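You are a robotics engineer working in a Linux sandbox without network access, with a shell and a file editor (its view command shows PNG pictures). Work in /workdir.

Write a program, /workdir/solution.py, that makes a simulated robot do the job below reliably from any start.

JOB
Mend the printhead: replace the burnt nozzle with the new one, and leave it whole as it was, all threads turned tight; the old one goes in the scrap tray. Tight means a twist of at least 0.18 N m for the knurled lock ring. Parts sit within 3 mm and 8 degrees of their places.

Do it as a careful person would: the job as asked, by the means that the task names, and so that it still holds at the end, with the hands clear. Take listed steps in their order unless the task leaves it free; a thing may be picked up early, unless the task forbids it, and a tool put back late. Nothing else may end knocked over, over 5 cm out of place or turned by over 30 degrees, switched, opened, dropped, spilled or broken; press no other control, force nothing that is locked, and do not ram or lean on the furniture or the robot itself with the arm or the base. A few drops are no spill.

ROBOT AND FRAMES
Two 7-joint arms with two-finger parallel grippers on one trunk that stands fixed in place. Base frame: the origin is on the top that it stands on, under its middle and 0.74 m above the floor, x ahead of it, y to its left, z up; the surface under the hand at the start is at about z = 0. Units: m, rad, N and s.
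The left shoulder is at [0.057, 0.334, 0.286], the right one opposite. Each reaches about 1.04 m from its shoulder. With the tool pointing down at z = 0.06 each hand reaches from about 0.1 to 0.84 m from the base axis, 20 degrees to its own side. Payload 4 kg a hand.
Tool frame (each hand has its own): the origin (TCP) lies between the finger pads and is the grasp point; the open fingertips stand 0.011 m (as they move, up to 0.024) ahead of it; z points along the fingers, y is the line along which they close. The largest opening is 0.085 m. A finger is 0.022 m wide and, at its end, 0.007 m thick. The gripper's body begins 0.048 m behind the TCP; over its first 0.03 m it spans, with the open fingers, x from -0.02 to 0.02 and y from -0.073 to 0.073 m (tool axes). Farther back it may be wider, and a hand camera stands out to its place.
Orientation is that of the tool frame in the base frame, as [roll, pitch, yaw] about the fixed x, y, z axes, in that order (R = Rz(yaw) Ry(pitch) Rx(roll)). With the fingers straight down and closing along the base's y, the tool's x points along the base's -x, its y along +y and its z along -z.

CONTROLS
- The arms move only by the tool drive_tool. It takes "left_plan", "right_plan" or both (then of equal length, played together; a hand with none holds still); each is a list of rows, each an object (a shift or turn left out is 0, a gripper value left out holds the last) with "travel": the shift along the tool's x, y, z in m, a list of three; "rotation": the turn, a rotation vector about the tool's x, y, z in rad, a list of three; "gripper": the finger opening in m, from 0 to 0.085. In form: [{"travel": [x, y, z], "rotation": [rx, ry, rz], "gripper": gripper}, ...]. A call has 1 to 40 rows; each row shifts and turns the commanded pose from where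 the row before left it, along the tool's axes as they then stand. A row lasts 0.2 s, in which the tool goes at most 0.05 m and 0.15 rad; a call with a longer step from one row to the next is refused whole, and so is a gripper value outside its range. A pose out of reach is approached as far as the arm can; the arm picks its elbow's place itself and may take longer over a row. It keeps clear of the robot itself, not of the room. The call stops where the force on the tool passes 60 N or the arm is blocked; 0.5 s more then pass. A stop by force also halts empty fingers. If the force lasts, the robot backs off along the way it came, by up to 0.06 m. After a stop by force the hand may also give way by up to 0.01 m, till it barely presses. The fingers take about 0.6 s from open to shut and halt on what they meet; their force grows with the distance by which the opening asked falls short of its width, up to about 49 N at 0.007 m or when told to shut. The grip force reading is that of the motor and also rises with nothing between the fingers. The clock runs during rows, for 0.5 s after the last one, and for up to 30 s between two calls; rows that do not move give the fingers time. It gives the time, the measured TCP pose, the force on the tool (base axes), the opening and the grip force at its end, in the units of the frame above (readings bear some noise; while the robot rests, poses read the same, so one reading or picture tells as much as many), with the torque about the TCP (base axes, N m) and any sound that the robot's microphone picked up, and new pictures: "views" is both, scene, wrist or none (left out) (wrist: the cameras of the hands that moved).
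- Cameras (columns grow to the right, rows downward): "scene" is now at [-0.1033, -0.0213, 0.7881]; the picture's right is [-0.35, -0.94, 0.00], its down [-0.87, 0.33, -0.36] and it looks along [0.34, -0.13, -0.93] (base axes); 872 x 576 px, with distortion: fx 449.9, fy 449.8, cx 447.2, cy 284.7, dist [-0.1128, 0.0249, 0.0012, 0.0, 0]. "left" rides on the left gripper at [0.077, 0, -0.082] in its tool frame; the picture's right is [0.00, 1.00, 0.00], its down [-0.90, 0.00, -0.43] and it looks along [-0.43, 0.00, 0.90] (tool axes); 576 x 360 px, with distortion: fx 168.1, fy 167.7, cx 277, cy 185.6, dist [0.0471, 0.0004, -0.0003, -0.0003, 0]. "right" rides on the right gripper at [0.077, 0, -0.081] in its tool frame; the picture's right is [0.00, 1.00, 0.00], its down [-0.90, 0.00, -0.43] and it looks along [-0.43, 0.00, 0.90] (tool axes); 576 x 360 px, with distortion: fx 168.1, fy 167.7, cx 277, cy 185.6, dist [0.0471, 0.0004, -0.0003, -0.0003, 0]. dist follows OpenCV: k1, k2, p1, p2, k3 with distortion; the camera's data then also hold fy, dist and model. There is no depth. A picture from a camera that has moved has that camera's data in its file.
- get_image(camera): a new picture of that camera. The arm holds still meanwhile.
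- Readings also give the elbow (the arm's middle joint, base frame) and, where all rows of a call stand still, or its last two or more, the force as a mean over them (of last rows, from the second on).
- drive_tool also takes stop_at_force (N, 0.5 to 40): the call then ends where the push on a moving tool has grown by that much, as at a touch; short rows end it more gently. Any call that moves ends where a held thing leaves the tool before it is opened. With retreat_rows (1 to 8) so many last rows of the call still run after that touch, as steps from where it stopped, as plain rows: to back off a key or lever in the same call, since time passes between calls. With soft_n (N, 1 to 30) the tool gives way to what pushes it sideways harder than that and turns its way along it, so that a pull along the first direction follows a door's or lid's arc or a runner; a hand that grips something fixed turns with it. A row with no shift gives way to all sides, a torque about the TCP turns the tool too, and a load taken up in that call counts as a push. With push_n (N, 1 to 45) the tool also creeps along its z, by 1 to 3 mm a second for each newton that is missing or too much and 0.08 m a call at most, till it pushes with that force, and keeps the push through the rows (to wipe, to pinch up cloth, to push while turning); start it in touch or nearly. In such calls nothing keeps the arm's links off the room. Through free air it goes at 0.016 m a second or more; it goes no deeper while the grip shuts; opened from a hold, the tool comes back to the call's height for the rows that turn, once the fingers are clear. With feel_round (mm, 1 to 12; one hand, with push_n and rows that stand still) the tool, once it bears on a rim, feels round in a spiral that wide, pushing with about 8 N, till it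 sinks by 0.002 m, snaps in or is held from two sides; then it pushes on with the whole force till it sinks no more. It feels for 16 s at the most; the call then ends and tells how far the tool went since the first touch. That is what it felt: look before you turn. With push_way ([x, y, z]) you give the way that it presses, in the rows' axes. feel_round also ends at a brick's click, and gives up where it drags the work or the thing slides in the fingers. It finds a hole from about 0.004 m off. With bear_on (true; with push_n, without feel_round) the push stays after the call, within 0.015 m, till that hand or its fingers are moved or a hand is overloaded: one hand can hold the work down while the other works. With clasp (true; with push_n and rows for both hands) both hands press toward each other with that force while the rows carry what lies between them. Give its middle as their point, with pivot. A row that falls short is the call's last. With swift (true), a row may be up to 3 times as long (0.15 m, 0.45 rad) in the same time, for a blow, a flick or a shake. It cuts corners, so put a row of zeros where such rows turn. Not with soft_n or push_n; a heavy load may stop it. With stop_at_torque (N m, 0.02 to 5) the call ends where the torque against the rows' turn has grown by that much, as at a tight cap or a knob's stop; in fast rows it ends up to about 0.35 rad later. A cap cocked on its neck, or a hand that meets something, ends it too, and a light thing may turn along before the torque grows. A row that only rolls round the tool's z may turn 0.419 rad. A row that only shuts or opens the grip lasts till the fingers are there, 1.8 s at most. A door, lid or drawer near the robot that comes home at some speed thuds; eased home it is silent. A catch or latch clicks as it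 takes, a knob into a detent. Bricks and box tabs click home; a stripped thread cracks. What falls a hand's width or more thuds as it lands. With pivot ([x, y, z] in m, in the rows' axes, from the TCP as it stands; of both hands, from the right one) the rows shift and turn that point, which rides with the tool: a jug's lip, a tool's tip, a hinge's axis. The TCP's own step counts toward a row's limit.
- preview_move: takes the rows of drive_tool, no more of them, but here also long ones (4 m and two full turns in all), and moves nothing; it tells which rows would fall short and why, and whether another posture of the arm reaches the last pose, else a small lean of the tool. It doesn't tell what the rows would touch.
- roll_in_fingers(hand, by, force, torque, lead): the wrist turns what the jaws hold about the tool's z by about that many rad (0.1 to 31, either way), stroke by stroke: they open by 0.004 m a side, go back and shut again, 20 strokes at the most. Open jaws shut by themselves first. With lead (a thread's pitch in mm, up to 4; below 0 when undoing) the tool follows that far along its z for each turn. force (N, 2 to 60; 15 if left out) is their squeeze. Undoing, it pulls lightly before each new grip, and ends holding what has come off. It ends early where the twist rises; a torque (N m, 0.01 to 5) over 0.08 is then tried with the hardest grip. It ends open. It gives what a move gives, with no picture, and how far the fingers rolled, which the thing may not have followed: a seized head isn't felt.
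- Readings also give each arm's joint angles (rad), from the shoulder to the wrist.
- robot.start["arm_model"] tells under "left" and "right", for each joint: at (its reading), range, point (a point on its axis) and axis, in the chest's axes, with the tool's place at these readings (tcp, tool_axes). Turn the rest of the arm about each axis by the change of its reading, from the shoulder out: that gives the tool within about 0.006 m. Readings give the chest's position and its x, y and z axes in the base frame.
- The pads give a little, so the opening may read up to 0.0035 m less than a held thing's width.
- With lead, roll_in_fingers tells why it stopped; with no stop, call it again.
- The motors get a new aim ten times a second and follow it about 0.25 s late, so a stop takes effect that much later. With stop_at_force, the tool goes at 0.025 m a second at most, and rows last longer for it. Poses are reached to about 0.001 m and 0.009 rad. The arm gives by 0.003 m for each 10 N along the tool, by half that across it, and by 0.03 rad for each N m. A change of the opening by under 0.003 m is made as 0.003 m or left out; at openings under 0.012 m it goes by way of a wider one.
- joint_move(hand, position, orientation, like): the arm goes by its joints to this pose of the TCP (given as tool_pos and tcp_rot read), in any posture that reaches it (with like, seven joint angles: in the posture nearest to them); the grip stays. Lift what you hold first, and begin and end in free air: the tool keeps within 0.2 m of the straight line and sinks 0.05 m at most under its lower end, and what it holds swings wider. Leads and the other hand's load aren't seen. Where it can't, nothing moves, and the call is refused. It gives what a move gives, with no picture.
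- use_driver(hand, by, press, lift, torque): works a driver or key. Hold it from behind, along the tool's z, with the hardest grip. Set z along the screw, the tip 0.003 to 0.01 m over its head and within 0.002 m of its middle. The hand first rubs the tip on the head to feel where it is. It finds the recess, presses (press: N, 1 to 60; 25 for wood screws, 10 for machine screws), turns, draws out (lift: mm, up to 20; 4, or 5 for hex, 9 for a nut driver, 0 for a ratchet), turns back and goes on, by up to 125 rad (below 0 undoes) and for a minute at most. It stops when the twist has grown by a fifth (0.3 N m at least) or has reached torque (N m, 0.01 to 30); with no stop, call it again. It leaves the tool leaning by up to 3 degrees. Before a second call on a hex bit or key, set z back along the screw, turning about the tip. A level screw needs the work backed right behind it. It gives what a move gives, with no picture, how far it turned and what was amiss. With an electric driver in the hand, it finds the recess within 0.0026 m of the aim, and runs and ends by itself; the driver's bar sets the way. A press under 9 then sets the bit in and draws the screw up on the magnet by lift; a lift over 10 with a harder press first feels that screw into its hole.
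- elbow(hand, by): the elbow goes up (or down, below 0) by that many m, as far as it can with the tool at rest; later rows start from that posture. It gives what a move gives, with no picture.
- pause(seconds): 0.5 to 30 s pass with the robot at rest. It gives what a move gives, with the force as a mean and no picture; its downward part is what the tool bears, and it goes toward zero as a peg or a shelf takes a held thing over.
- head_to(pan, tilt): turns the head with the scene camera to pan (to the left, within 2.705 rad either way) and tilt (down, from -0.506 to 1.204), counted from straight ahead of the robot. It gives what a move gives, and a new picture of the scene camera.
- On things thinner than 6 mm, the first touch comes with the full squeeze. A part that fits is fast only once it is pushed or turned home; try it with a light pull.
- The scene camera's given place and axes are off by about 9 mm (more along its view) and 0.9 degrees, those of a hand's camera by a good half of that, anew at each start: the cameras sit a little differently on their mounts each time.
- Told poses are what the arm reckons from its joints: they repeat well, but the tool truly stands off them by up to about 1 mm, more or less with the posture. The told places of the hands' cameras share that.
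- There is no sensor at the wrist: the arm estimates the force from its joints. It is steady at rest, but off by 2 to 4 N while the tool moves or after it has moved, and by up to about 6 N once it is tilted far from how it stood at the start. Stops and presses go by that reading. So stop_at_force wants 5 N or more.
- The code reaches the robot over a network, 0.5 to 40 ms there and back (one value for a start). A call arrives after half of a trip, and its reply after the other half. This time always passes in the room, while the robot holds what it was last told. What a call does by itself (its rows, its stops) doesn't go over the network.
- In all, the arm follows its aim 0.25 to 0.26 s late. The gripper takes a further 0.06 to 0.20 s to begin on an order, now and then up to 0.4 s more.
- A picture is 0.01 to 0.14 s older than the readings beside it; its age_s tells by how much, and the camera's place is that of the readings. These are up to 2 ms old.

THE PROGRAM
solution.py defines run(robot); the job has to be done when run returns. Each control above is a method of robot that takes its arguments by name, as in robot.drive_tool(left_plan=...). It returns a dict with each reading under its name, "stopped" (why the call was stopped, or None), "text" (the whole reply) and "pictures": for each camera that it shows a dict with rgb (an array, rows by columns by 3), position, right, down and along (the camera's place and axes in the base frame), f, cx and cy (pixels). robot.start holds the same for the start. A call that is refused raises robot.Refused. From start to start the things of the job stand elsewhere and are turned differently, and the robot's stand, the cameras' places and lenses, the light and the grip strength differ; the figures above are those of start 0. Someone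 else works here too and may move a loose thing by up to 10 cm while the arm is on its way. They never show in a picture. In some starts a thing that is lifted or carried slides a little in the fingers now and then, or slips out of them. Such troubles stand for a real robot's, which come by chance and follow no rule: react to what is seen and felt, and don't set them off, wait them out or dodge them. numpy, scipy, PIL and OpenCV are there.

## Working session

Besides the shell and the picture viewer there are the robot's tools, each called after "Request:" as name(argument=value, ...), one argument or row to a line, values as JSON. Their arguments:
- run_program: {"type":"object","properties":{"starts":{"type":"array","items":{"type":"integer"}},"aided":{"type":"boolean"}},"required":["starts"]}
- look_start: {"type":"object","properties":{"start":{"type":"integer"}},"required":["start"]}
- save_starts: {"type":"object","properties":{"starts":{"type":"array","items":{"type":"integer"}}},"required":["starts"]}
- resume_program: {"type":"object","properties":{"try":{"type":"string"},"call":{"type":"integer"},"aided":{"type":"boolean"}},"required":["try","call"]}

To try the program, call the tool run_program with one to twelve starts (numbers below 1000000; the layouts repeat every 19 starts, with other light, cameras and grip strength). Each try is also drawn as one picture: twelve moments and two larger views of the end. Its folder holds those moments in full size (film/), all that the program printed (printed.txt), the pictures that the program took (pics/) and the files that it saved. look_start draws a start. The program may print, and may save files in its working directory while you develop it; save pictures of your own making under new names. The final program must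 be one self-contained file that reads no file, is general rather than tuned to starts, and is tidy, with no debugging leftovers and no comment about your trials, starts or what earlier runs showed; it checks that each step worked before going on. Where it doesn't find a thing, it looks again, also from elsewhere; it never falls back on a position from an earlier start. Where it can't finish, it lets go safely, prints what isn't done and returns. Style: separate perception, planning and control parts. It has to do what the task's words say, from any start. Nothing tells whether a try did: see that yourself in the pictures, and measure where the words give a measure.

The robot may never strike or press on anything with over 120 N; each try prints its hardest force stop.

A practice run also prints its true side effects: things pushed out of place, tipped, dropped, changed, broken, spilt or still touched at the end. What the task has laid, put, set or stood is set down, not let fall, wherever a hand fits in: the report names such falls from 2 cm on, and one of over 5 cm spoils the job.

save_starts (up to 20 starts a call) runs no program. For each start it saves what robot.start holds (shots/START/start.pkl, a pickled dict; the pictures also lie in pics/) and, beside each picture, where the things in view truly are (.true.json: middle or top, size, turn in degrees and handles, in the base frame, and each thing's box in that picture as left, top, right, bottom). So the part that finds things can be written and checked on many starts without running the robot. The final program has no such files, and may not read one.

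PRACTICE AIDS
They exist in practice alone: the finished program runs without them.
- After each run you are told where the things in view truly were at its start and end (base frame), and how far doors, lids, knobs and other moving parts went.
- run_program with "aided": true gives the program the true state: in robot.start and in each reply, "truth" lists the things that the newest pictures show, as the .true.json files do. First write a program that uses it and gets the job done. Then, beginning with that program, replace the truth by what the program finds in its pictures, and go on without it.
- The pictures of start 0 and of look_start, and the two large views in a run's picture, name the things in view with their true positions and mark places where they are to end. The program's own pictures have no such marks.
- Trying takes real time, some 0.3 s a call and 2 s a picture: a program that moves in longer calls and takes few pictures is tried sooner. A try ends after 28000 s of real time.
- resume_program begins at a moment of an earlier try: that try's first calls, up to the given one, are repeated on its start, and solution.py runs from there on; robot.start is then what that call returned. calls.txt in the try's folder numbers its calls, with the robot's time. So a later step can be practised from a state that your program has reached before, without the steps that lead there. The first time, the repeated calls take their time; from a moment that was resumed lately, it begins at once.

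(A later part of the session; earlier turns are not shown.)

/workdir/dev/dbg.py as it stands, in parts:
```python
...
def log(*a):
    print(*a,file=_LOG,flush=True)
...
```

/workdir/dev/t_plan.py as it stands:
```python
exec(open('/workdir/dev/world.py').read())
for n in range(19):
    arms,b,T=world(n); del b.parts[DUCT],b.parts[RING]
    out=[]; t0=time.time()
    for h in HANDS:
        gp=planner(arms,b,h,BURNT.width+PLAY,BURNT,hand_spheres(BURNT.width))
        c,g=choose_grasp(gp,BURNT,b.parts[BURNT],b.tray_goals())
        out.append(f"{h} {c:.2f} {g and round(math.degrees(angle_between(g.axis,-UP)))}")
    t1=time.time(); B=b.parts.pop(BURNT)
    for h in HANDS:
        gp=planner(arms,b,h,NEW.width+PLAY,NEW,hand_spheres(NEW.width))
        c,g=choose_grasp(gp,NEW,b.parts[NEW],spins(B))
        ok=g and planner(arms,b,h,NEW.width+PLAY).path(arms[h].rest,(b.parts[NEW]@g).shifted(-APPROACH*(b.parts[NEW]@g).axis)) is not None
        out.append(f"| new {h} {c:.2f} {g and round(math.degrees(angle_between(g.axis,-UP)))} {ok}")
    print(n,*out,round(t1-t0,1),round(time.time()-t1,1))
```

```bash
cd /workdir && dev/T 027 57 "STEP put the burnt" "END" | head -40; echo; dev/T 027 64 "STEP put the new" "END" | head -70
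```

```text
G [left 0.25 right 0.22] [ 0. 0. 48.] 0
DROP [ 0.331 -0.064 0.128]
TROUBLE the has left the fingers
L 0.158 0.049 0.022 tilt 0.0 head 0 T0 a0 [ 0.6 -1.3 -0.5]
L 0.435 -0.031 0.021 tilt 0.0 head 0 T0 a0 [ 0.4 -1.1 0. ]
L 0.391 0.183 0.006 tilt 0.0 head 0 T0 a0 [-0. -1.2 -0.5]
L 0.316 -0.092 0.008 tilt 98.0 head -150 T98 a0 [-0.7 -1.5 0.5]
L 0.316 -0.092 0.008 tilt 98.0 head -149 T98 a0 [-0.6 -1.6 0.5]
G [left inf right inf] None
SWEEP left [ 0.281 -0.097 0.027] [ 0.341 -0.097 0.027] [ 0. 0. -1.]
L 0.346 -0.111 0.008 tilt 98.0 head -165 T98 a0 [-2.1 0.8 0.5]
G [left inf right inf] None
TROUBLE no hand can take the where it is
L 0.159 0.050 0.022 tilt 0.0 head 0 T0 a0 [ 1.2 -0.4 -0.5]
L 0.437 -0.030 0.021 tilt 0.0 head 0 T0 a0 [ 2.5 -0.1 -0. ]
L 0.392 0.184 0.006 tilt 0.0 head 0 T0 a0 [ 1.2 -0.6 -0.5]
L 0.348 -0.112 0.008 tilt 98.0 head -176 T98 a0 [-0.8 -0.1 0.5]
L 0.345 -0.112 0.000 tilt 39.0 head -167 T98 a0 [-3.8 -0.1 -7.8]
G [left inf right inf] None
TROUBLE no hand can take the where it is
L 0.159 0.050 0.022 tilt 0.0 head 0 T0 a0 [ 1. -0.5 -0.5]
L 0.437 -0.029 0.021 tilt 0.0 head 0 T0 a0 [2.3 0.3 0. ]
L 0.392 0.184 0.006 tilt 0.0 head 0 T0 a0 [ 1.3 -0.3 -0.5]
L 0.348 -0.111 0.008 tilt 98.0 head -177 T98 a0 [-0.2 0.3 0.5]
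L 0.348 -0.111 0.008 tilt 98.0 head -175 T98 a0 [-0.6 0.2 0.5]
G [left inf right inf] None
TROUBLE no hand can take the where it is
L 0.159 0.050 0.022 tilt 0.0 head 0 T0 a0 [ 1.5 -0.4 -0.5]
L 0.437 -0.029 0.021 tilt 0.0 head 0 T0 a0 [ 2.3 0.1 -0. ]
L 0.392 0.184 0.006 tilt 0.0 head 0 T0 a0 [ 1.3 -0.4 -0.5]
L 0.349 -0.111 0.008 tilt 98.0 head -174 T98 a0 [0.2 0.3 0.5]
L 0.349 -0.111 0.008 tilt 98.0 head -170 T98 a0 [0.1 0.4 0.5]
G [left inf right inf] None
SWEEP left [ 0.391 -0.117 0.027] [ 0.336 -0.094 0.027] [-0.51 -0.51 -0.7 ]
L 0.297 -0.110 0.013 tilt 118.2 head -17 T98 a0 [-5.7 -4.8 5.9]
G [left inf right inf] None
TROUBLE no hand can take the where it is
L 0.159 0.050 0.022 tilt 0.0 head 0 T0 a0 [ 1.1 -0.3 -0.5]
L 0.437 -0.030 0.021 tilt 0.0 head 0 T0 a0 [ 2.4 -0. 0. ]
L 0.392 0.184 0.006 tilt 0.0 head 0 T0 a0 [ 1.5 -0.4 -0.5]

L 0.205 0.293 0.022 tilt 0.0 head 0 T0 a0 [ 0.4 0.4 -0.5]
G [left 0.81 right 0.21] [ 0. 0. 48.] 0
 check 0.9 0.7
DROP [0.137 0.026 0.122]
TROUBLE the has left the fingers
L 0.270 -0.103 0.021 tilt 0.0 head 0 T0 a0 [0.5 0.4 0. ]
L 0.291 0.056 0.006 tilt 0.0 head 0 T0 a0 [ 0.1 0.6 -0.5]
L 0.066 0.045 0.008 tilt 98.0 head -14 T98 a0 [ 1.1 -0. 0.5]
L 0.065 0.045 0.008 tilt 98.0 head -13 T98 a0 [ 0.9 -0. 0.5]
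G [left inf right inf] None
SWEEP right [0.103 0.027 0.029] [0.06 0.069 0.029] [-0.36 -0.15 -0.92]
L 0.035 0.075 0.008 tilt 98.0 head 10 T98 a0 [1.4 0. 0.5]
G [left inf right inf] None
SWEEP right [0.051 0.057 0.029] [0.051 0.117 0.029] [-0.28 -0.28 -0.92]
L 0.036 0.134 0.008 tilt 98.0 head -12 T98 a0 [ 1.3 -0. 0.5]
G [left inf right 1.94] [-19. 0. 45.] 45
 check 0.88 0.5
DROP [0.127 0.16 0.146]
TROUBLE the has left the fingers
L 0.270 -0.103 0.021 tilt 0.0 head 0 T0 a0 [0.4 0.3 0. ]
L 0.291 0.056 0.006 tilt 0.0 head 0 T0 a0 [ 0.1 0.7 -0.5]
L 0.139 0.147 0.008 tilt 98.0 head -177 T98 a0 [-0.5 0.4 0.5]
L 0.139 0.147 0.008 tilt 98.0 head -177 T98 a0 [-0.5 0.5 0.5]
G [left inf right inf] None
G [left inf right 2.21] [-22. 0. 36.] 90
 check 0.93 0.3
LOWERED [-0.6 -0.4 0.7]
L 0.194 -0.111 0.008 tilt 98.0 head 122 T98 a0 [0.2 1.1 0.5]
G [left 2.21 right inf] [-22. 0. 36.] 90
L 0.194 -0.109 0.008 tilt 98.0 head 121 T98 a0 [0.2 3.2 0.5]
G [left 2.21 right inf] [-22. 0. 36.] 90
 check 0.85 0.4
TROUBLE the has left the fingers
L 0.270 -0.102 0.021 tilt 0.0 head 0 T0 a0 [0.6 2. 0. ]
L 0.290 0.058 0.006 tilt 0.0 head 0 T0 a0 [-0.1 2.2 -0.5]
L 0.211 -0.089 0.008 tilt 98.0 head 137 T98 a0 [0.2 2.1 0.5]
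L 0.211 -0.089 0.008 tilt 98.0 head 137 T98 a0 [0.2 2.3 0.5]
G [left 2.56 right inf] [-22. 0. 36.] 90
 check 0.87 0.5
TROUBLE the left hand did not get there: stopped in row 8 left hand: the held thing left the tool; the commanded pose is now the m
L 0.270 -0.101 0.021 tilt 0.0 head 0 T0 a0 [0.3 2.3 0. ]
L 0.291 0.058 0.006 tilt 0.0 head 0 T0 a0 [ 0.1 2.2 -0.5]
L 0.208 -0.086 0.008 tilt 98.0 head 136 T98 a0 [-0.4 2.4 0.5]
L 0.208 -0.086 0.008 tilt 98.0 head 136 T98 a0 [-0.3 2.4 0.5]
G [left 3.49 right inf] [-22. 0. 36.] 90
 check 0.86 0.5
TROUBLE the left hand did not get there: stopped in row 36 left hand: the held thing left the tool; the commanded pose is now the 
L 0.270 -0.101 0.021 tilt 0.0 head 0 T0 a0 [0.5 2.4 0. ]
L 0.291 0.058 0.006 tilt 0.0 head 0 T0 a0 [ 0.2 2.5 -0.5]
L 0.071 -0.014 0.008 tilt 98.0 head 34 T98 a0 [0.5 3.3 0.5]
L 0.072 -0.014 0.008 tilt 98.0 head 34 T98 a0 [1.2 3.6 0.5]
G [left inf right inf] None
SWEEP left [ 0.072 -0.052 0.029] [0.095 0.004 0.029] [-0.36 0.15 -0.92]
L 0.078 0.020 0.008 tilt 98.0 head 75 T98 a0 [1.1 1.2 0.5]
G [left inf right inf] None
SWEEP right [0.079 0.054 0.029] [ 0.102 -0.001 0.029] [-0.39 0. -0.92]
L 0.071 -0.013 0.008 tilt 98.0 head 38 T98 a0 [0.8 3. 0.5]
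G [left inf right inf] None
TROUBLE no hand can take the where it is
L 0.270 -0.101 0.021 tilt 0.0 head 0 T0 a0 [0.2 2.1 0. ]
```

```bash
cd /workdir && cat dev/world.py dev/t_lie.py; OMP_NUM_THREADS=1 python3 dev/t_plan.py
```

```text
exec(open('/workdir/dev/off.py').read())
import json
NAMES={NEW:'new nozzle'}
def world(n):
    st=pickle.load(open(f'shots/{n}/start.pkl','rb'))
    arms={h:ArmModel(st['arm_model'][h],st['chest position']) for h in HANDS}
    T={}
    for f in glob.glob(f'shots/{n}/**/*.true.json',recursive=True):
        d=json.load(open(f)); d=d['things'] if isinstance(d,dict) else d
        for t in d:
            if 'centre' in t: T[t['name']]=t
    b=Bench()
    flat=lambda t:Pose(vec(*t['centre'][:2],0),about_z(math.radians(t['yaw'])))
    b.fixtures[PRINTHEAD]=flat(T['fan duct']); b.fixtures[TRAY]=flat(T['scrap tray'])
    if 'nozzle holder' in T: b.fixtures[HOLDER]=flat(T['nozzle holder'])
    l=flat(T['printhead leaflet']); b.fixtures[LEAFLET]=Pose(l.apply(vec(0,-0.094,0)),l.R)
    b.parts.update({p:b.seat(p) for p in (DUCT,RING,BURNT)})
    b.parts[NEW]=Pose(vec(*T['new nozzle']['centre'])-UP*0.0225)
    class O:
        colours={'wood':None}
        def sample(s,l,pts): return np.ones(pts.shape[:-1])
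    b.overview=O()
    return arms,b,T
def planner(arms,b,h,opening,but=None,load=None):
    other=arms['left' if h=='right' else 'right']
    return Planner(arms[h],[TABLE]+b.obstacles(but)+other.resting_bodies(),opening,load)
# t_lie.py seed part stance: how many moves bring a randomly dropped part to its goal
exec(open('/workdir/dev/world.py').read())
exec(open('src/40_control.py').read()+open('src/50_handling.py').read()+open('src/60_job.py').read())
def log(*a): pass
rng=np.random.default_rng(int(sys.argv[1])); part={'new':NEW,'ring':RING,'duct':DUCT,'burnt':BURNT}[sys.argv[2]]; stance=int(sys.argv[3])
class Robot: pass
res=[]; T0=time.time()
for n in list(range(19))*int(sys.argv[4]):
    arms,b,T=world(n); head=b.fixtures[PRINTHEAD].p
    r=Robot(); r.start=pickle.load(open(f'shots/{n}/start.pkl','rb')); job=Job(r); job.bench=b; job.axes={h:head for h in job.hands}
    b.parts={}
    while True:
        src=vec(*T['new nozzle']['centre'][:2],0) if part is not BURNT else b.fixtures[TRAY].p
        c=head+rng.uniform()*(src-head); a=rng.uniform(0,6.3); hd=rng.uniform(-3.2,3.2); pose=None
        for k in np.arange(0,rng.uniform(0,.14),0.003):
            q=part.resting(c+k*vec(math.cos(a),math.sin(a),0),stance,hd)
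            if clearance(q.apply(np.vstack(part.hulls()+[np.zeros(3)]))[None],0.,b.obstacles()+[a.pillar for a in arms.values()])[0]>0.0: pose=q
            elif pose: break
        if pose: c=pose.p; break
    b.parts[part]=pose; goals=(lambda h:b.tray_goals()) if part is BURNT else partial(job.seat_goals,part); steps=[]
    gap=clearance(pose.apply(np.vstack(part.hulls()))[None],0.,b.obstacles(part))[0]
    views=max(len(viewpoints(job.planner(h,0.06),b.surface_over(pose.apply(part.middle),part),3,0.065)) for h in job.hands)
    try:
        for k in range(6):
            hand,grasp,stop=job.plan_move(part,goals)
            if not hand:
                _,f,l=min((choose_sweep(job.planner(h,0.,but=part),part,b.parts[part]) for h in job.hands),key=lambda e:e[0])
                if not f: raise Trouble()
                steps.append(-1); b.parts[part]=b.parts[part].shifted((l.p-f.p)*0.85); continue
            steps.append(round(math.degrees(angle_between(grasp.axis,-UP))))
            if not stop: break
            b.parts[part]=choose_goal(job.grasp_planner(hand,part),grasp.inverse(),spins(stop))[1]
            if part.bores and b.parts[part].tilt<0.2: b.parts[part]=Pose(b.parts[part].p)
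        else: steps.append('LOOP')
    except Trouble: steps.append('STUCK')
    if isinstance(steps[-1],str) or views<2 or -1 in steps: print('  ',n,np.round(c-head,3)[:2],np.round(c,2)[:2],np.round(pose.axis,1),'gap',round(gap,3),steps,'views',views)
    res.append(steps)
print(sys.argv[2:],sum(isinstance(s[-1],str) for s in res),'of',len(res),np.bincount([len(s) for s in res]),round((time.time()-T0)/len(res),1))
0 left 0.25 0 right 0.22 0 | new left 0.19 0 True | new right 0.19 0 True 0.2 0.1
1 left 0.25 0 right 0.20 0 | new left 0.20 0 True | new right 0.19 0 True 0.2 0.1
2 left 0.37 0 right 0.22 0 | new left 1.06 30 True | new right 0.86 15 True 0.2 0.8
3 left 0.24 0 right 0.22 0 | new left 1.27 45 True | new right 0.74 15 True 0.2 0.7
4 left 0.29 0 right 0.23 0 | new left 0.19 0 True | new right 0.20 0 True 0.1 0.1
5 left 0.27 0 right 0.19 0 | new left 0.57 15 True | new right 0.20 0 True 0.1 0.6
6 left 0.26 0 right 0.20 0 | new left 0.19 0 True | new right 0.20 0 True 0.1 0.2
7 left 0.24 0 right 0.23 0 | new left 0.81 30 True | new right 0.21 0 True 0.1 0.5
8 left 0.26 0 right 0.20 0 | new left 0.22 0 True | new right 0.25 0 True 0.2 0.1
9 left 0.25 0 right 0.20 0 | new left 0.57 15 True | new right 0.19 0 True 0.2 0.3
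10 left 0.28 0 right 0.19 0 | new left 0.20 0 True | new right 0.19 0 True 0.4 0.1
11 left 0.26 0 right 0.20 0 | new left 0.70 15 True | new right 0.20 0 True 0.1 0.5
12 left 0.25 0 right 0.20 0 | new left 0.55 15 True | new right 0.20 0 True 0.2 0.7
13 left 0.24 0 right 0.22 0 | new left 0.20 0 True | new right 0.21 0 True 0.2 0.1
14 left 0.26 0 right 0.20 0 | new left 0.19 0 True | new right 0.20 0 True 0.1 0.1
15 left 0.27 0 right 0.20 0 | new left 0.20 0 True | new right 0.20 0 True 0.1 0.1
16 left 0.28 0 right 0.19 0 | new left 0.70 15 True | new right 0.35 0 True 0.2 0.6
17 left 0.24 0 right 0.22 0 | new left 0.55 15 True | new right 0.19 0 True 0.2 0.5
18 left 0.37 0 right 0.22 0 | new left 0.89 30 True | new right 0.62 15 True 0.2 0.9
```

```bash
cd /workdir && grep -n -B9 -A1 -E "^TROUBLE the (left|right) hand did|^TROUBLE the new nozzle has" runs/027_start64/log.txt | sed -n '22,60p' | cut -c1-230
```

```text
537:TROUBLE the new nozzle has left the fingers
538-  #375 932.0 drive r n3  p 0.1599 0.1509 0.1672 r [2.916, -0.991, 3.121] F [0.5, 2.1, -1.8] w 0.0319 g 0.1 q7 2.503  
--
652-  #450 1093.7 drive l n1  p 0.1868 -0.1012 0.0731 r [3.14, -0.002, 2.358] F [-1.6, -0.3, 0.9] w 0.0319 g 0.0 q7 2.398  
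653-  #451 1099.8 drive l n28  p 0.1841 -0.0921 0.0696 r [3.138, -0.131, -1.025] F [0.1, 0.4, 0.6] w 0.0319 g 0.1 q7 0.232  
654-  #452 1100.9 elbow l n0 {'by': 0.3} p 0.1843 -0.0924 0.0698 r [3.14, -0.133, -1.027] F [-0.2, 0.2, 0.4] w 0.0319 g 0.0 q7 0.115  ['left hand out of reach, approached as far as the arm can: row 1']
655-  #453 1101.8 drive l n2  p 0.1834 -0.0917 0.0631 r [3.14, -0.131, -1.027] F [-0.5, -0.1, 3.4] w 0.0319 g 0.1 q7 0.122  
656-  #454 1104.1 drive l n9 {'stop_at_force': 9} p 0.1858 -0.0954 0.0274 r [3.14, -0.131, -1.027] F [-1.8, 0.4, 2.3] w 0.0319 g 0.1 q7 0.157  
657-  #455 picture left check_place
658-   check new nozzle 0.85 0.4
659-  #456 1105.3 drive l n1  p 0.1855 -0.0952 0.0286 r [3.14, -0.131, -1.027] F [-2.0, 0.3, 2.2] w 0.0119 g 46.8 q7 0.157  
660-  #457 1107.5 drive l n8  p 0.1858 -0.0965 0.0590 r [3.14, -0.133, -1.027] F [0.2, -0.5, 1.2] w 0.0023 g 3.0 q7 0.117 HOLDERR [-6.9 -7.  29.3] tilt 84/98 
661:TROUBLE the new nozzle has left the fingers
662-  #458 1107.9 drive l n3  p 0.1857 -0.0962 0.0586 r [3.14, -0.131, -1.027] F [0.3, -0.5, 1.2] w 0.0 g 37.9 q7 0.117  ['stopped in row 1 (left hand): the held thing left the tool']
--
733-  #501 1183.6 drive l n1  p 0.2021 -0.0802 0.0719 r [-3.138, 0.0, 2.358] F [-0.4, -0.5, 1.6] w 0.0319 g 0.1 q7 2.506  
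734-  #502 1190.3 drive l n31  p 0.1960 -0.0747 0.0680 r [3.138, -0.138, -0.742] F [-1.1, -0.5, 1.8] w 0.0319 g 0.1 q7 0.091  
735-  #503 1191.8 elbow l n0 {'by': 0.3} p 0.1963 -0.0748 0.0681 r [3.138, -0.138, -0.743] F [-0.4, 0.1, 1.7] w 0.0319 g 0.1 q7 -0.211  ['left hand out of reach, approached as far as the arm can: row 1']
736-  #504 1192.7 drive l n2  p 0.1963 -0.0762 0.0641 r [3.138, -0.138, -0.743] F [-0.3, 0.2, 2.1] w 0.0319 g 0.0 q7 -0.208  
737-  #505 1195.0 drive l n9 {'stop_at_force': 9} p 0.1993 -0.0792 0.0283 r [3.138, -0.138, -0.743] F [-0.5, 0.4, 3.3] w 0.0319 g 0.0 q7 -0.173  
738-  #506 picture left check_place
739-   check new nozzle 0.87 0.5
740-  #507 1196.2 drive l n1  p 0.1993 -0.0791 0.0284 r [3.138, -0.138, -0.743] F [-0.3, 0.2, 3.7] w 0.0125 g 47.3 q7 -0.173  
741-  #508 1198.3 drive l n8  p 0.2002 -0.0797 0.0591 r [3.138, -0.139, -0.743] F [-0.3, 0.3, 1.2] w 0.0 g 37.5 q7 -0.204 HOLDERR [-7.5  0.7 30.5] tilt 98/98 ['stopped in row 8 (left hand): the held thing left the tool']
742:TROUBLE the left hand did not get there: stopped in row 8 (left hand): the held thing left the tool; the commanded pose is now the measured one
743-  #509 1199.4 drive l n3  p 0.1957 -0.0757 0.0987 r [3.138, -0.138, -0.743] F [0.0, 0.0, 1.7] w 0.0 g 37.2 q7 -0.258  
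--
811-  #549 1279.0 drive l n31  p 0.1940 -0.0715 0.0677 r [3.14, -0.136, -0.764] F [-0.3, -0.2, 1.4] w 0.0319 g 0.1 q7 0.159  
812-  #550 1280.4 elbow l n0 {'by': 0.3} p 0.1941 -0.0717 0.0681 r [3.14, -0.138, -0.766] F [-0.5, -0.3, 2.5] w 0.0325 g 0.0 q7 -0.086  ['left hand out of reach, approached as far as the arm can: row 1']
813-  #551 1281.3 drive l n2  p 0.1931 -0.0719 0.0636 r [3.14, -0.136, -0.766] F [-0.3, 0.2, 3.4] w 0.0325 g 0.1 q7 -0.082  
814-  #552 1283.7 drive l n9 {'stop_at_force': 9} p 0.1975 -0.0752 0.0276 r [3.14, -0.136, -0.766] F [-0.4, 0.8, 3.7] w 0.0319 g 0.1 q7 -0.037  
815-  #553 picture left check_place
816-   check new nozzle 0.86 0.5
817-  #554 1284.8 drive l n1  p 0.1975 -0.0752 0.0278 r [3.14, -0.136, -0.766] F [-0.4, 0.9, 4.1] w 0.0125 g 46.4 q7 -0.035  
818-  #555 1286.9 drive l n8  p 0.1972 -0.0752 0.0583 r [3.14, -0.136, -0.766] F [-1.2, 0.4, 0.6] w 0.0125 g 46.7 q7 -0.079 HOLDERR [2.1 0.3 0.3] tilt 98/98 
819-  #556 1294.5 drive l n40  p 0.1704 0.0384 0.2391 r [2.745, 1.492, 0.482] F [-6.8, 1.0, 3.8] w 0.0 g 35.4 q7 0.157 HOLDERR [207.1 -48.2 102.6] tilt 98/5 ['heard: thud', 'stopped in row 36 (left hand): the held thing left the t
820:TROUBLE the left hand did not get there: stopped in row 36 (left hand): the held thing left the tool; the commanded pose is now the measured one
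821-  #557 1303.2 drive l n40  p 0.2601 -0.0722 0.1704 r [3.075, -0.075, -2.937] F [-0.5, 0.0, 0.5] w 0.0 g 34.9 q7 1.838  
```

```bash
cd /workdir && N=90 dev/T 027 61 "STEP put the new" "END" | grep -v "tilt 0.0 head 0 T0"
```

```text
G [left 0.19 right 0.2] [ 0. 0. 48.] 0
 check 0.9 0.8
DROP [0.121 0.147 0.143]
TROUBLE the has left the fingers
L 0.147 0.149 0.008 tilt 98.0 head -107 T98 a0 [-1.8 -0.3 0.5]
L 0.146 0.149 0.008 tilt 98.0 head -106 T98 a0 [-2.3 -0.6 0.5]
G [left inf right 2.27] [-22. 0. 36.] 90
 check 0.87 1.5
DROP [ 0.148 -0.099 0.099]
TROUBLE the has left the fingers
L 0.164 -0.146 0.008 tilt 98.0 head 120 T98 a0 [-0.6 1.5 0.5]
L 0.164 -0.146 0.008 tilt 98.0 head 121 T98 a0 [-0.4 1.7 0.5]
G [left 2.24 right inf] [-22. 0. 36.] 90
L 0.164 -0.147 0.008 tilt 98.0 head 120 T98 a0 [-0.5 0.1 0.5]
G [left 2.24 right inf] [-22. 0. 36.] 90
 check 0.89 1.2
TROUBLE the left hand did not get there: stopped in row 6 left hand: the held thing left the tool; the commanded pose is now the m
L 0.135 -0.098 0.008 tilt 98.0 head -62 T98 a0 [-0.5 -2.2 0.5]
L 0.135 -0.098 0.008 tilt 98.0 head -62 T98 a0 [-0.6 -2.1 0.5]
G [left inf right inf] None
G [left 2.18 right inf] [-22. 0. 36.] 90
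 check 0.92 0.6
LOWERED [-0.4 -0.2 0.3]
L 0.326 -0.051 0.008 tilt 98.0 head -151 T98 a0 [-0.9 -1.4 0.5]
G [left 1.94 right inf] [-19. 0. 45.] 45
 check 0.9 0.8
LOWERED [0.5 0.6 0.9]
 check 0.84 1.9
G [left 0.99 right 0.7] [ 0. 0. 25.] 0
 check 0.93 0.6
TROUBLE the right hand did not get there: stopped in row 6 right hand: the held thing left the tool; the commanded pose is now the
L 0.115 0.079 0.006 tilt 180.0 head 0 T180 a0 [-1. -1.4 -0.5]
L 0.115 0.079 0.006 tilt 180.0 head 0 T180 a0 [-1. -1.4 -0.5]
G [left inf right 1.85] [ -5. 9. -13.] 135
L 0.114 0.081 0.006 tilt 180.0 head 0 T180 a0 [-1.8 0.3 -0.5]
G [left inf right 1.85] [ -5. 9. -13.] 135
 check 0.9 0.7
LOWERED [-0.6 0. -0.4]
L 0.322 0.236 0.015 tilt 90.0 head 28 T90 a0 [-2.3 0.7 0. ]
G [left 1.78 right inf] [-11. 0. 26.] 45
L 0.324 0.235 0.015 tilt 90.0 head 30 T90 a0 [-0.7 -0.5 0. ]
G [left 1.78 right inf] [-11. 0. 26.] 45
 check 0.73 0.5
LOWERED [ 0.7 -0.6 -1.5]
G [left 0.67 right 1.04] [ 0. 0. 25.] 0
 check 0.93 0.1
DROP [0.176 0.031 0.135]
TROUBLE the has left the fingers
L 0.163 0.002 0.006 tilt 180.0 head 0 T180 a0 [-0.1 -1.4 -0.5]
L 0.163 0.002 0.006 tilt 180.0 head 0 T180 a0 [-0.1 -1.6 -0.5]
G [left 0.73 right 0.7] [ -0. -0. -12.] 180
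 check 0.9 0.5
LOWERED [ 1.2 -0.5 -0.1]
L 0.319 -0.056 0.006 tilt 180.0 head 0 T180
G [left 1.78 right inf] [ 9. -5. -13.] 135
 check 0.86 0.9
TROUBLE the left hand did not get there: stopped in row 18 left hand: the held thing left the tool; the commanded pose is now the 
L 0.287 0.254 0.006 tilt 180.0 head 0 T180 a0 [-0.3 -0.5 -0.5]
L 0.287 0.254 0.006 tilt 180.0 head 0 T180 a0 [-0.5 -0.4 -0.5]
G [left inf right 1.8] [ -3. -10. -13.] 135
L 0.286 0.255 0.006 tilt 180.0 head 0 T180 a0 [-1.5 0.3 -0.5]
G [left inf right 1.8] [ -3. -10. -13.] 135
 check 0.83 0.3
LOWERED [-0.7 -0. -0.5]
L 0.326 0.244 0.015 tilt 90.0 head 88 T90 a0 [-2.2 0.6 0. ]
G [left 1.77 right inf] [-11. 0. 26.] 45
L 0.328 0.243 0.015 tilt 90.0 head 88 T90 a0 [-0.6 -0.4 0. ]
G [left 1.77 right inf] [-11. 0. 26.] 45
 check 0.73 1.0
LOWERED [-0.1 -0.5 -1.5]
G [left 0.67 right 1.04] [ 0. 0. 25.] 0
 check 0.93 0.2
LOWERED [1.1 0.3 2.9]
 check 0.83 0.9
 check 0.85 0.2
G [left 0.14 right 0.62] [ 0. 0. 39.] 0
```

```bash
cd /workdir && cat > dev/gstat.py <<'E'
import glob,re,collections,sys
st=collections.defaultdict(list)
for f in sorted(glob.glob('runs/0[12]*_start*/log.txt')):
    r=int(f[5:8])
    if r<int(sys.argv[1]): continue
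    cur=None; lifted=False
    for l in open(f):
        m=re.match(r'GRASP (\w+ \w+) .*array\((.*)\), (\d+)\)',l)
        if m: cur=(m[1].split()[1],re.sub(r'[ .]+','',m[2]).replace('-0','0'),m[3]); continue
        if l.startswith('STEP'): cur=None
        if cur and l.startswith('DROP'): cur=None
        if cur and l.startswith('LOWERED'): st[cur].append(('ok',f)); cur=None
        if cur and l.startswith('TROUBLE'):
            st[cur].append(('lost' if 'left the' in l else 'other',f)); cur=None
for k,v in sorted(st.items()):
    print(k,collections.Counter(a for a,_ in v).most_common(),[f[5:-8].replace('start','') for a,f in v if a!='ok'][:8])
E
python3 dev/gstat.py 19
```

```text
('duct', '[-10,0,40]', '45') [('ok', 2)] []
('duct', '[-12,0,40]', '45') [('ok', 1)] []
('duct', '[-20,0,38]', '60') [('ok', 1)] []
('duct', '[-5,0,41]', '15') [('ok', 1)] []
('duct', '[-9,2,2]', '135') [('ok', 1)] []
('duct', '[0,0,39]', '0') [('ok', 116), ('lost', 3)] ['019_5', '023_47', '023_50']
('nozzle', '[-14,8,46]', '30') [('other', 1)] ['026_65']
('nozzle', '[-19,0,45]', '45') [('ok', 2)] []
('nozzle', '[-2,0,51]', '15') [('lost', 2), ('ok', 1)] ['022_37', '022_37']
('nozzle', '[-2,1,51]', '15') [('other', 1)] ['019_3']
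('nozzle', '[-20,0,36]', '90') [('other', 4), ('lost', 1)] ['025_67', '026_61', '026_61', '026_61', '026_66']
('nozzle', '[-22,0,36]', '90') [('ok', 29), ('other', 9), ('lost', 5)] ['026_61', '026_63', '026_64', '026_64', '026_64', '026_64', '026_64', '026_64']
('nozzle', '[-4,0,51]', '30') [('ok', 3)] []
('nozzle', '[0,0,48]', '0') [('ok', 85), ('lost', 4)] ['019_8', '022_37', '025_64', '025_67']
('nozzle', '[1,-4,50]', '15') [('ok', 1)] []
('nozzle', '[5,-3,49]', '15') [('ok', 1)] []
('nozzle', '[9,-5,48]', '15') [('ok', 2)] []
('ring', '[-11,0,26]', '45') [('ok', 7), ('other', 1)] ['026_66']
('ring', '[-13,0,23]', '60') [('ok', 1), ('lost', 1)] ['026_63']
('ring', '[-2,0,27]', '15') [('other', 5), ('ok', 2)] ['022_46', '022_46', '022_46', '022_49', '022_49']
('ring', '[-2,1,27]', '15') [('other', 1)] ['022_46']
('ring', '[-3,-10,-13]', '135') [('ok', 1)] []
('ring', '[-3,10,-13]', '135') [('ok', 1)] []
('ring', '[-4,-1,27]', '15') [('ok', 6)] []
('ring', '[-4,0,27]', '15') [('ok', 10), ('other', 1)] ['022_46']
('ring', '[-4,1,27]', '15') [('ok', 5)] []
('ring', '[-5,-3,27]', '15') [('ok', 1)] []
('ring', '[-5,3,27]', '15') [('ok', 1)] []
('ring', '[-5,9,-13]', '135') [('ok', 1)] []
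('ring', '[-6,0,27]', '15') [('other', 2)] ['026_66', '026_66']
('ring', '[-8,8,-13]', '135') [('ok', 1)] []
('ring', '[0,0,-12]', '180') [('ok', 2)] []
('ring', '[0,0,25]', '0') [('ok', 60), ('lost', 2), ('other', 1)] ['023_44', '025_64', '027_61']
('ring', '[5,3,27]', '15') [('other', 1)] ['025_61']
('ring', '[5,9,-13]', '135') [('ok', 3)] []
('ring', '[8,0,-15]', '150') [('ok', 1)] []
('ring', '[8,8,-13]', '135') [('ok', 2)] []
('ring', '[9,-5,-13]', '135') [('lost', 1)] ['027_61']
```

```bash
cd /workdir && cat > final.sh <<'E'
#!/bin/bash
cd /workdir; python3 - <<'P'
import glob
parts=[''.join(l for l in open(f) if '#DBG' not in l).strip('\n') for f in sorted(glob.glob('src/[0-9]*.py'))]
open('solution.py','w').write('\n\n\n'.join(parts)+'\n')
P
python3 -m pyflakes solution.py 2>/dev/null; awk 'length>120{print FILENAME":"FNR": "length}' solution.py; wc -l solution.py
E
chmod +x final.sh && ./final.sh && cat > dev/unused.py <<'E'
import ast,re,collections
src=open('/workdir/solution.py').read(); t=ast.parse(src)
names=collections.Counter()
for n in ast.walk(t):
    if isinstance(n,ast.Name) and isinstance(n.ctx,ast.Load): names[n.id]+=1
    if isinstance(n,ast.Attribute) and isinstance(n.ctx,ast.Load): names[n.attr]+=1
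for n in ast.walk(t):
    if isinstance(n,(ast.FunctionDef,ast.ClassDef)) and not names[n.name] and not n.name.startswith('__'): print('unused def',n.name)
    if isinstance(n,ast.Name) and isinstance(n.ctx,ast.Store) and not names[n.id] and n.id!='_': print('unused name',n.id,n.lineno)
    if isinstance(n,ast.Attribute) and isinstance(n.ctx,ast.Store) and not names[n.attr]: print('unused attr',n.attr,n.lineno)
    if isinstance(n,(ast.Import,ast.ImportFrom)):
        for a in n.names:
            if not names[(a.asname or a.name).split('.')[0]]: print('unused import',a.name)
    if isinstance(n,ast.FunctionDef):
        used={m.id for m in ast.walk(n) if isinstance(m,ast.Name)}
        for a in n.args.args:
            if a.arg not in used and a.arg!='self': print('unused arg',n.name,a.arg)
E
python3 dev/unused.py
```

```text
solution.py:784: 123
solution.py:915: 123
solution.py:1397: 123
1830 solution.py
unused def run
```

Request:
run_program(
  starts=[69,70,71,72],
)

```text
start 69: the program ran to its end; ended at 593 s after 205 calls; force stops 0; side effects: none; picture: runs/028_start69/film.png
truly, at the start (base frame, m): new nozzle middle [0.284, 0.236, 0.023], turned 79.0 degrees; knurled lock ring middle [0.34, 0.115, 0.094], turned -90.0 degrees; fan duct middle [0.34, 0.115, 0.087], turned -90.0 degrees; burnt nozzle middle [0.34, 0.115, 0.097], turned -90.0 degrees; scrap tray top [0.34, -0.125, 0.004], turned -90.0 degrees; scrap tray middle [0.34, -0.125, 0.013], turned -90.0 degrees; printhead leaflet middle [0.565, 0.113, 0.133], turned -89.0 degrees; nozzle holder middle [0.32, 0.305, 0.014], turned -90.0 degrees
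truly, at the end (base frame, m): new nozzle middle [0.34, 0.115, 0.097], turned 64.0 degrees; knurled lock ring middle [0.34, 0.115, 0.094], turned -133.0 degrees; fan duct middle [0.34, 0.115, 0.087], turned -90.0 degrees; burnt nozzle middle [0.348, -0.132, 0.012], turned -35.0 degrees; scrap tray top [0.34, -0.125, 0.004], turned -90.0 degrees; nozzle holder middle [0.32, 0.305, 0.014], turned -90.0 degrees; printhead leaflet middle [0.565, 0.113, 0.133], turned -89.0 degrees; scrap tray middle [0.34, -0.125, 0.013], turned -90.0 degrees
Done.

start 70: the program ran to its end; ended at 631 s after 225 calls; force stops 0; side effects: none; picture: runs/028_start70/film.png
truly, at the start (base frame, m): new nozzle middle [0.28, -0.005, 0.008], turned 122.0 degrees; knurled lock ring middle [0.29, 0.115, 0.094], turned -90.0 degrees; fan duct middle [0.29, 0.115, 0.087], turned -90.0 degrees; burnt nozzle middle [0.29, 0.115, 0.097], turned -90.0 degrees; scrap tray top [0.29, -0.125, 0.004], turned -90.0 degrees; printhead leaflet middle [0.545, 0.154, 0.133], turned -77.0 degrees; scrap tray middle [0.29, -0.125, 0.013], turned -90.0 degrees; nozzle holder middle [0.27, 0.305, 0.014], turned -90.0 degrees
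truly, at the end (base frame, m): new nozzle middle [0.29, 0.115, 0.097], turned -177.0 degrees; knurled lock ring middle [0.29, 0.115, 0.094], turned -146.0 degrees; fan duct middle [0.29, 0.115, 0.087], turned -89.0 degrees; burnt nozzle middle [0.29, -0.127, 0.012], turned -147.0 degrees; scrap tray top [0.29, -0.125, 0.004], turned -90.0 degrees; nozzle holder middle [0.27, 0.305, 0.014], turned -90.0 degrees; printhead leaflet middle [0.545, 0.154, 0.133], turned -77.0 degrees; scrap tray middle [0.29, -0.125, 0.013], turned -90.0 degrees
Done.

start 71: the program ran to its end; ended at 568 s after 198 calls; force stops 0; side effects: none; picture: runs/028_start71/film.png
truly, at the start (base frame, m): new nozzle middle [0.212, 0.037, 0.023], turned -73.0 degrees; knurled lock ring middle [0.34, 0.015, 0.094], turned -90.0 degrees; fan duct middle [0.34, 0.015, 0.087], turned -90.0 degrees; burnt nozzle middle [0.34, 0.015, 0.097], turned -90.0 degrees; scrap tray top [0.34, -0.225, 0.004], turned -90.0 degrees; printhead leaflet middle [0.592, -0.051, 0.133], turned -100.0 degrees; nozzle holder middle [0.32, 0.205, 0.014], turned -90.0 degrees; scrap tray middle [0.34, -0.225, 0.013], turned -90.0 degrees
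truly, at the end (base frame, m): new nozzle middle [0.34, 0.015, 0.097], turned -103.0 degrees; fan duct middle [0.34, 0.015, 0.087], turned -90.0 degrees; burnt nozzle middle [0.34, -0.231, 0.012], turned -175.0 degrees; scrap tray top [0.34, -0.225, 0.004], turned -90.0 degrees; scrap tray middle [0.34, -0.225, 0.013], turned -90.0 degrees; nozzle holder middle [0.32, 0.205, 0.014], turned -90.0 degrees
Done.

start 72: the program ran to its end; ended at 569 s after 199 calls; force stops 0; side effects: none; picture: runs/028_start72/film.png
truly, at the start (base frame, m): new nozzle middle [0.339, -0.014, 0.023], turned 85.0 degrees; knurled lock ring middle [0.24, -0.085, 0.094], turned -90.0 degrees; fan duct middle [0.24, -0.085, 0.087], turned -90.0 degrees; burnt nozzle middle [0.24, -0.085, 0.097], turned -90.0 degrees; scrap tray top [0.24, -0.325, 0.004], turned -90.0 degrees; printhead leaflet middle [0.5, -0.206, 0.133], turned -95.0 degrees; scrap tray middle [0.24, -0.325, 0.013], turned -90.0 degrees
truly, at the end (base frame, m): new nozzle middle [0.24, -0.085, 0.097], turned 68.0 degrees; knurled lock ring middle [0.24, -0.085, 0.094], turned -151.0 degrees; fan duct middle [0.24, -0.085, 0.087], turned -90.0 degrees; burnt nozzle middle [0.244, -0.327, 0.012], turned -57.0 degrees; scrap tray top [0.24, -0.325, 0.004], turned -90.0 degrees; printhead leaflet middle [0.5, -0.206, 0.133], turned -95.0 degrees; scrap tray middle [0.24, -0.325, 0.013], turned -90.0 degrees
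Done.
```

View /workdir/runs/028_start70/film.png

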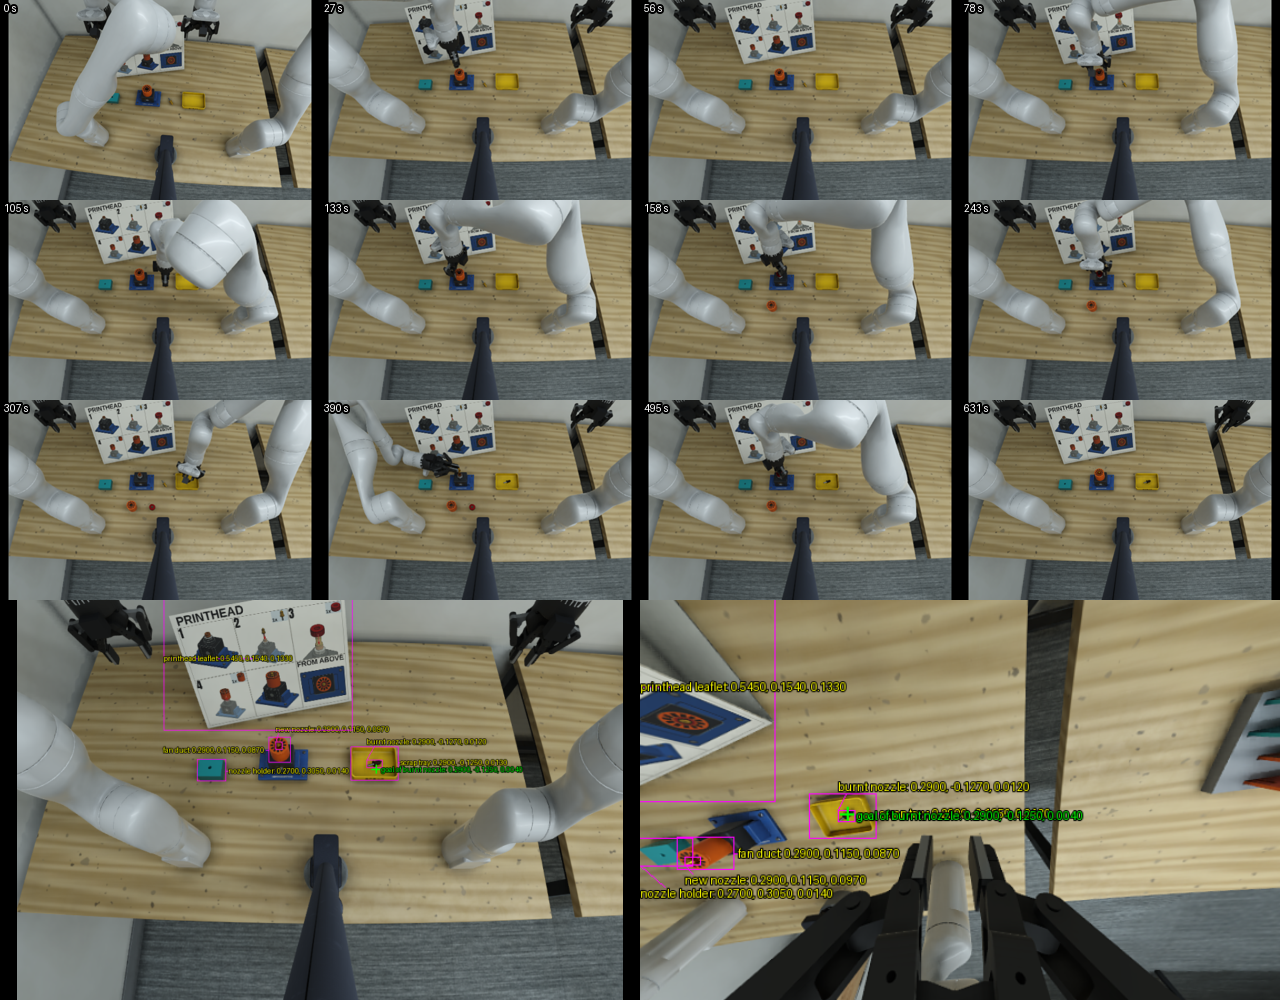

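```bash
cd /workdir && cp solution.py dev/solution_028.py && cp -r src src_bak_028 && cat dev/sub.py && grep -n "\.force\b\|\.angles\b" src/*.py dev/dbg.py; ls runs/028_start70; grep -i -E "torque|snap|crack" runs/028_start70/calls.txt | cut -c1-200 | head
```

```text
def sub(p,a,b):
    p='/workdir/src/'+[f for f in __import__('os').listdir('/workdir/src') if f.startswith(p)][0]
    s=open(p).read(); assert s.count(a)==1,(p,s.count(a),a); open(p,'w').write(s.replace(a,b))
calls.txt
film
film.png
pics
printed.txt
solution.py
```

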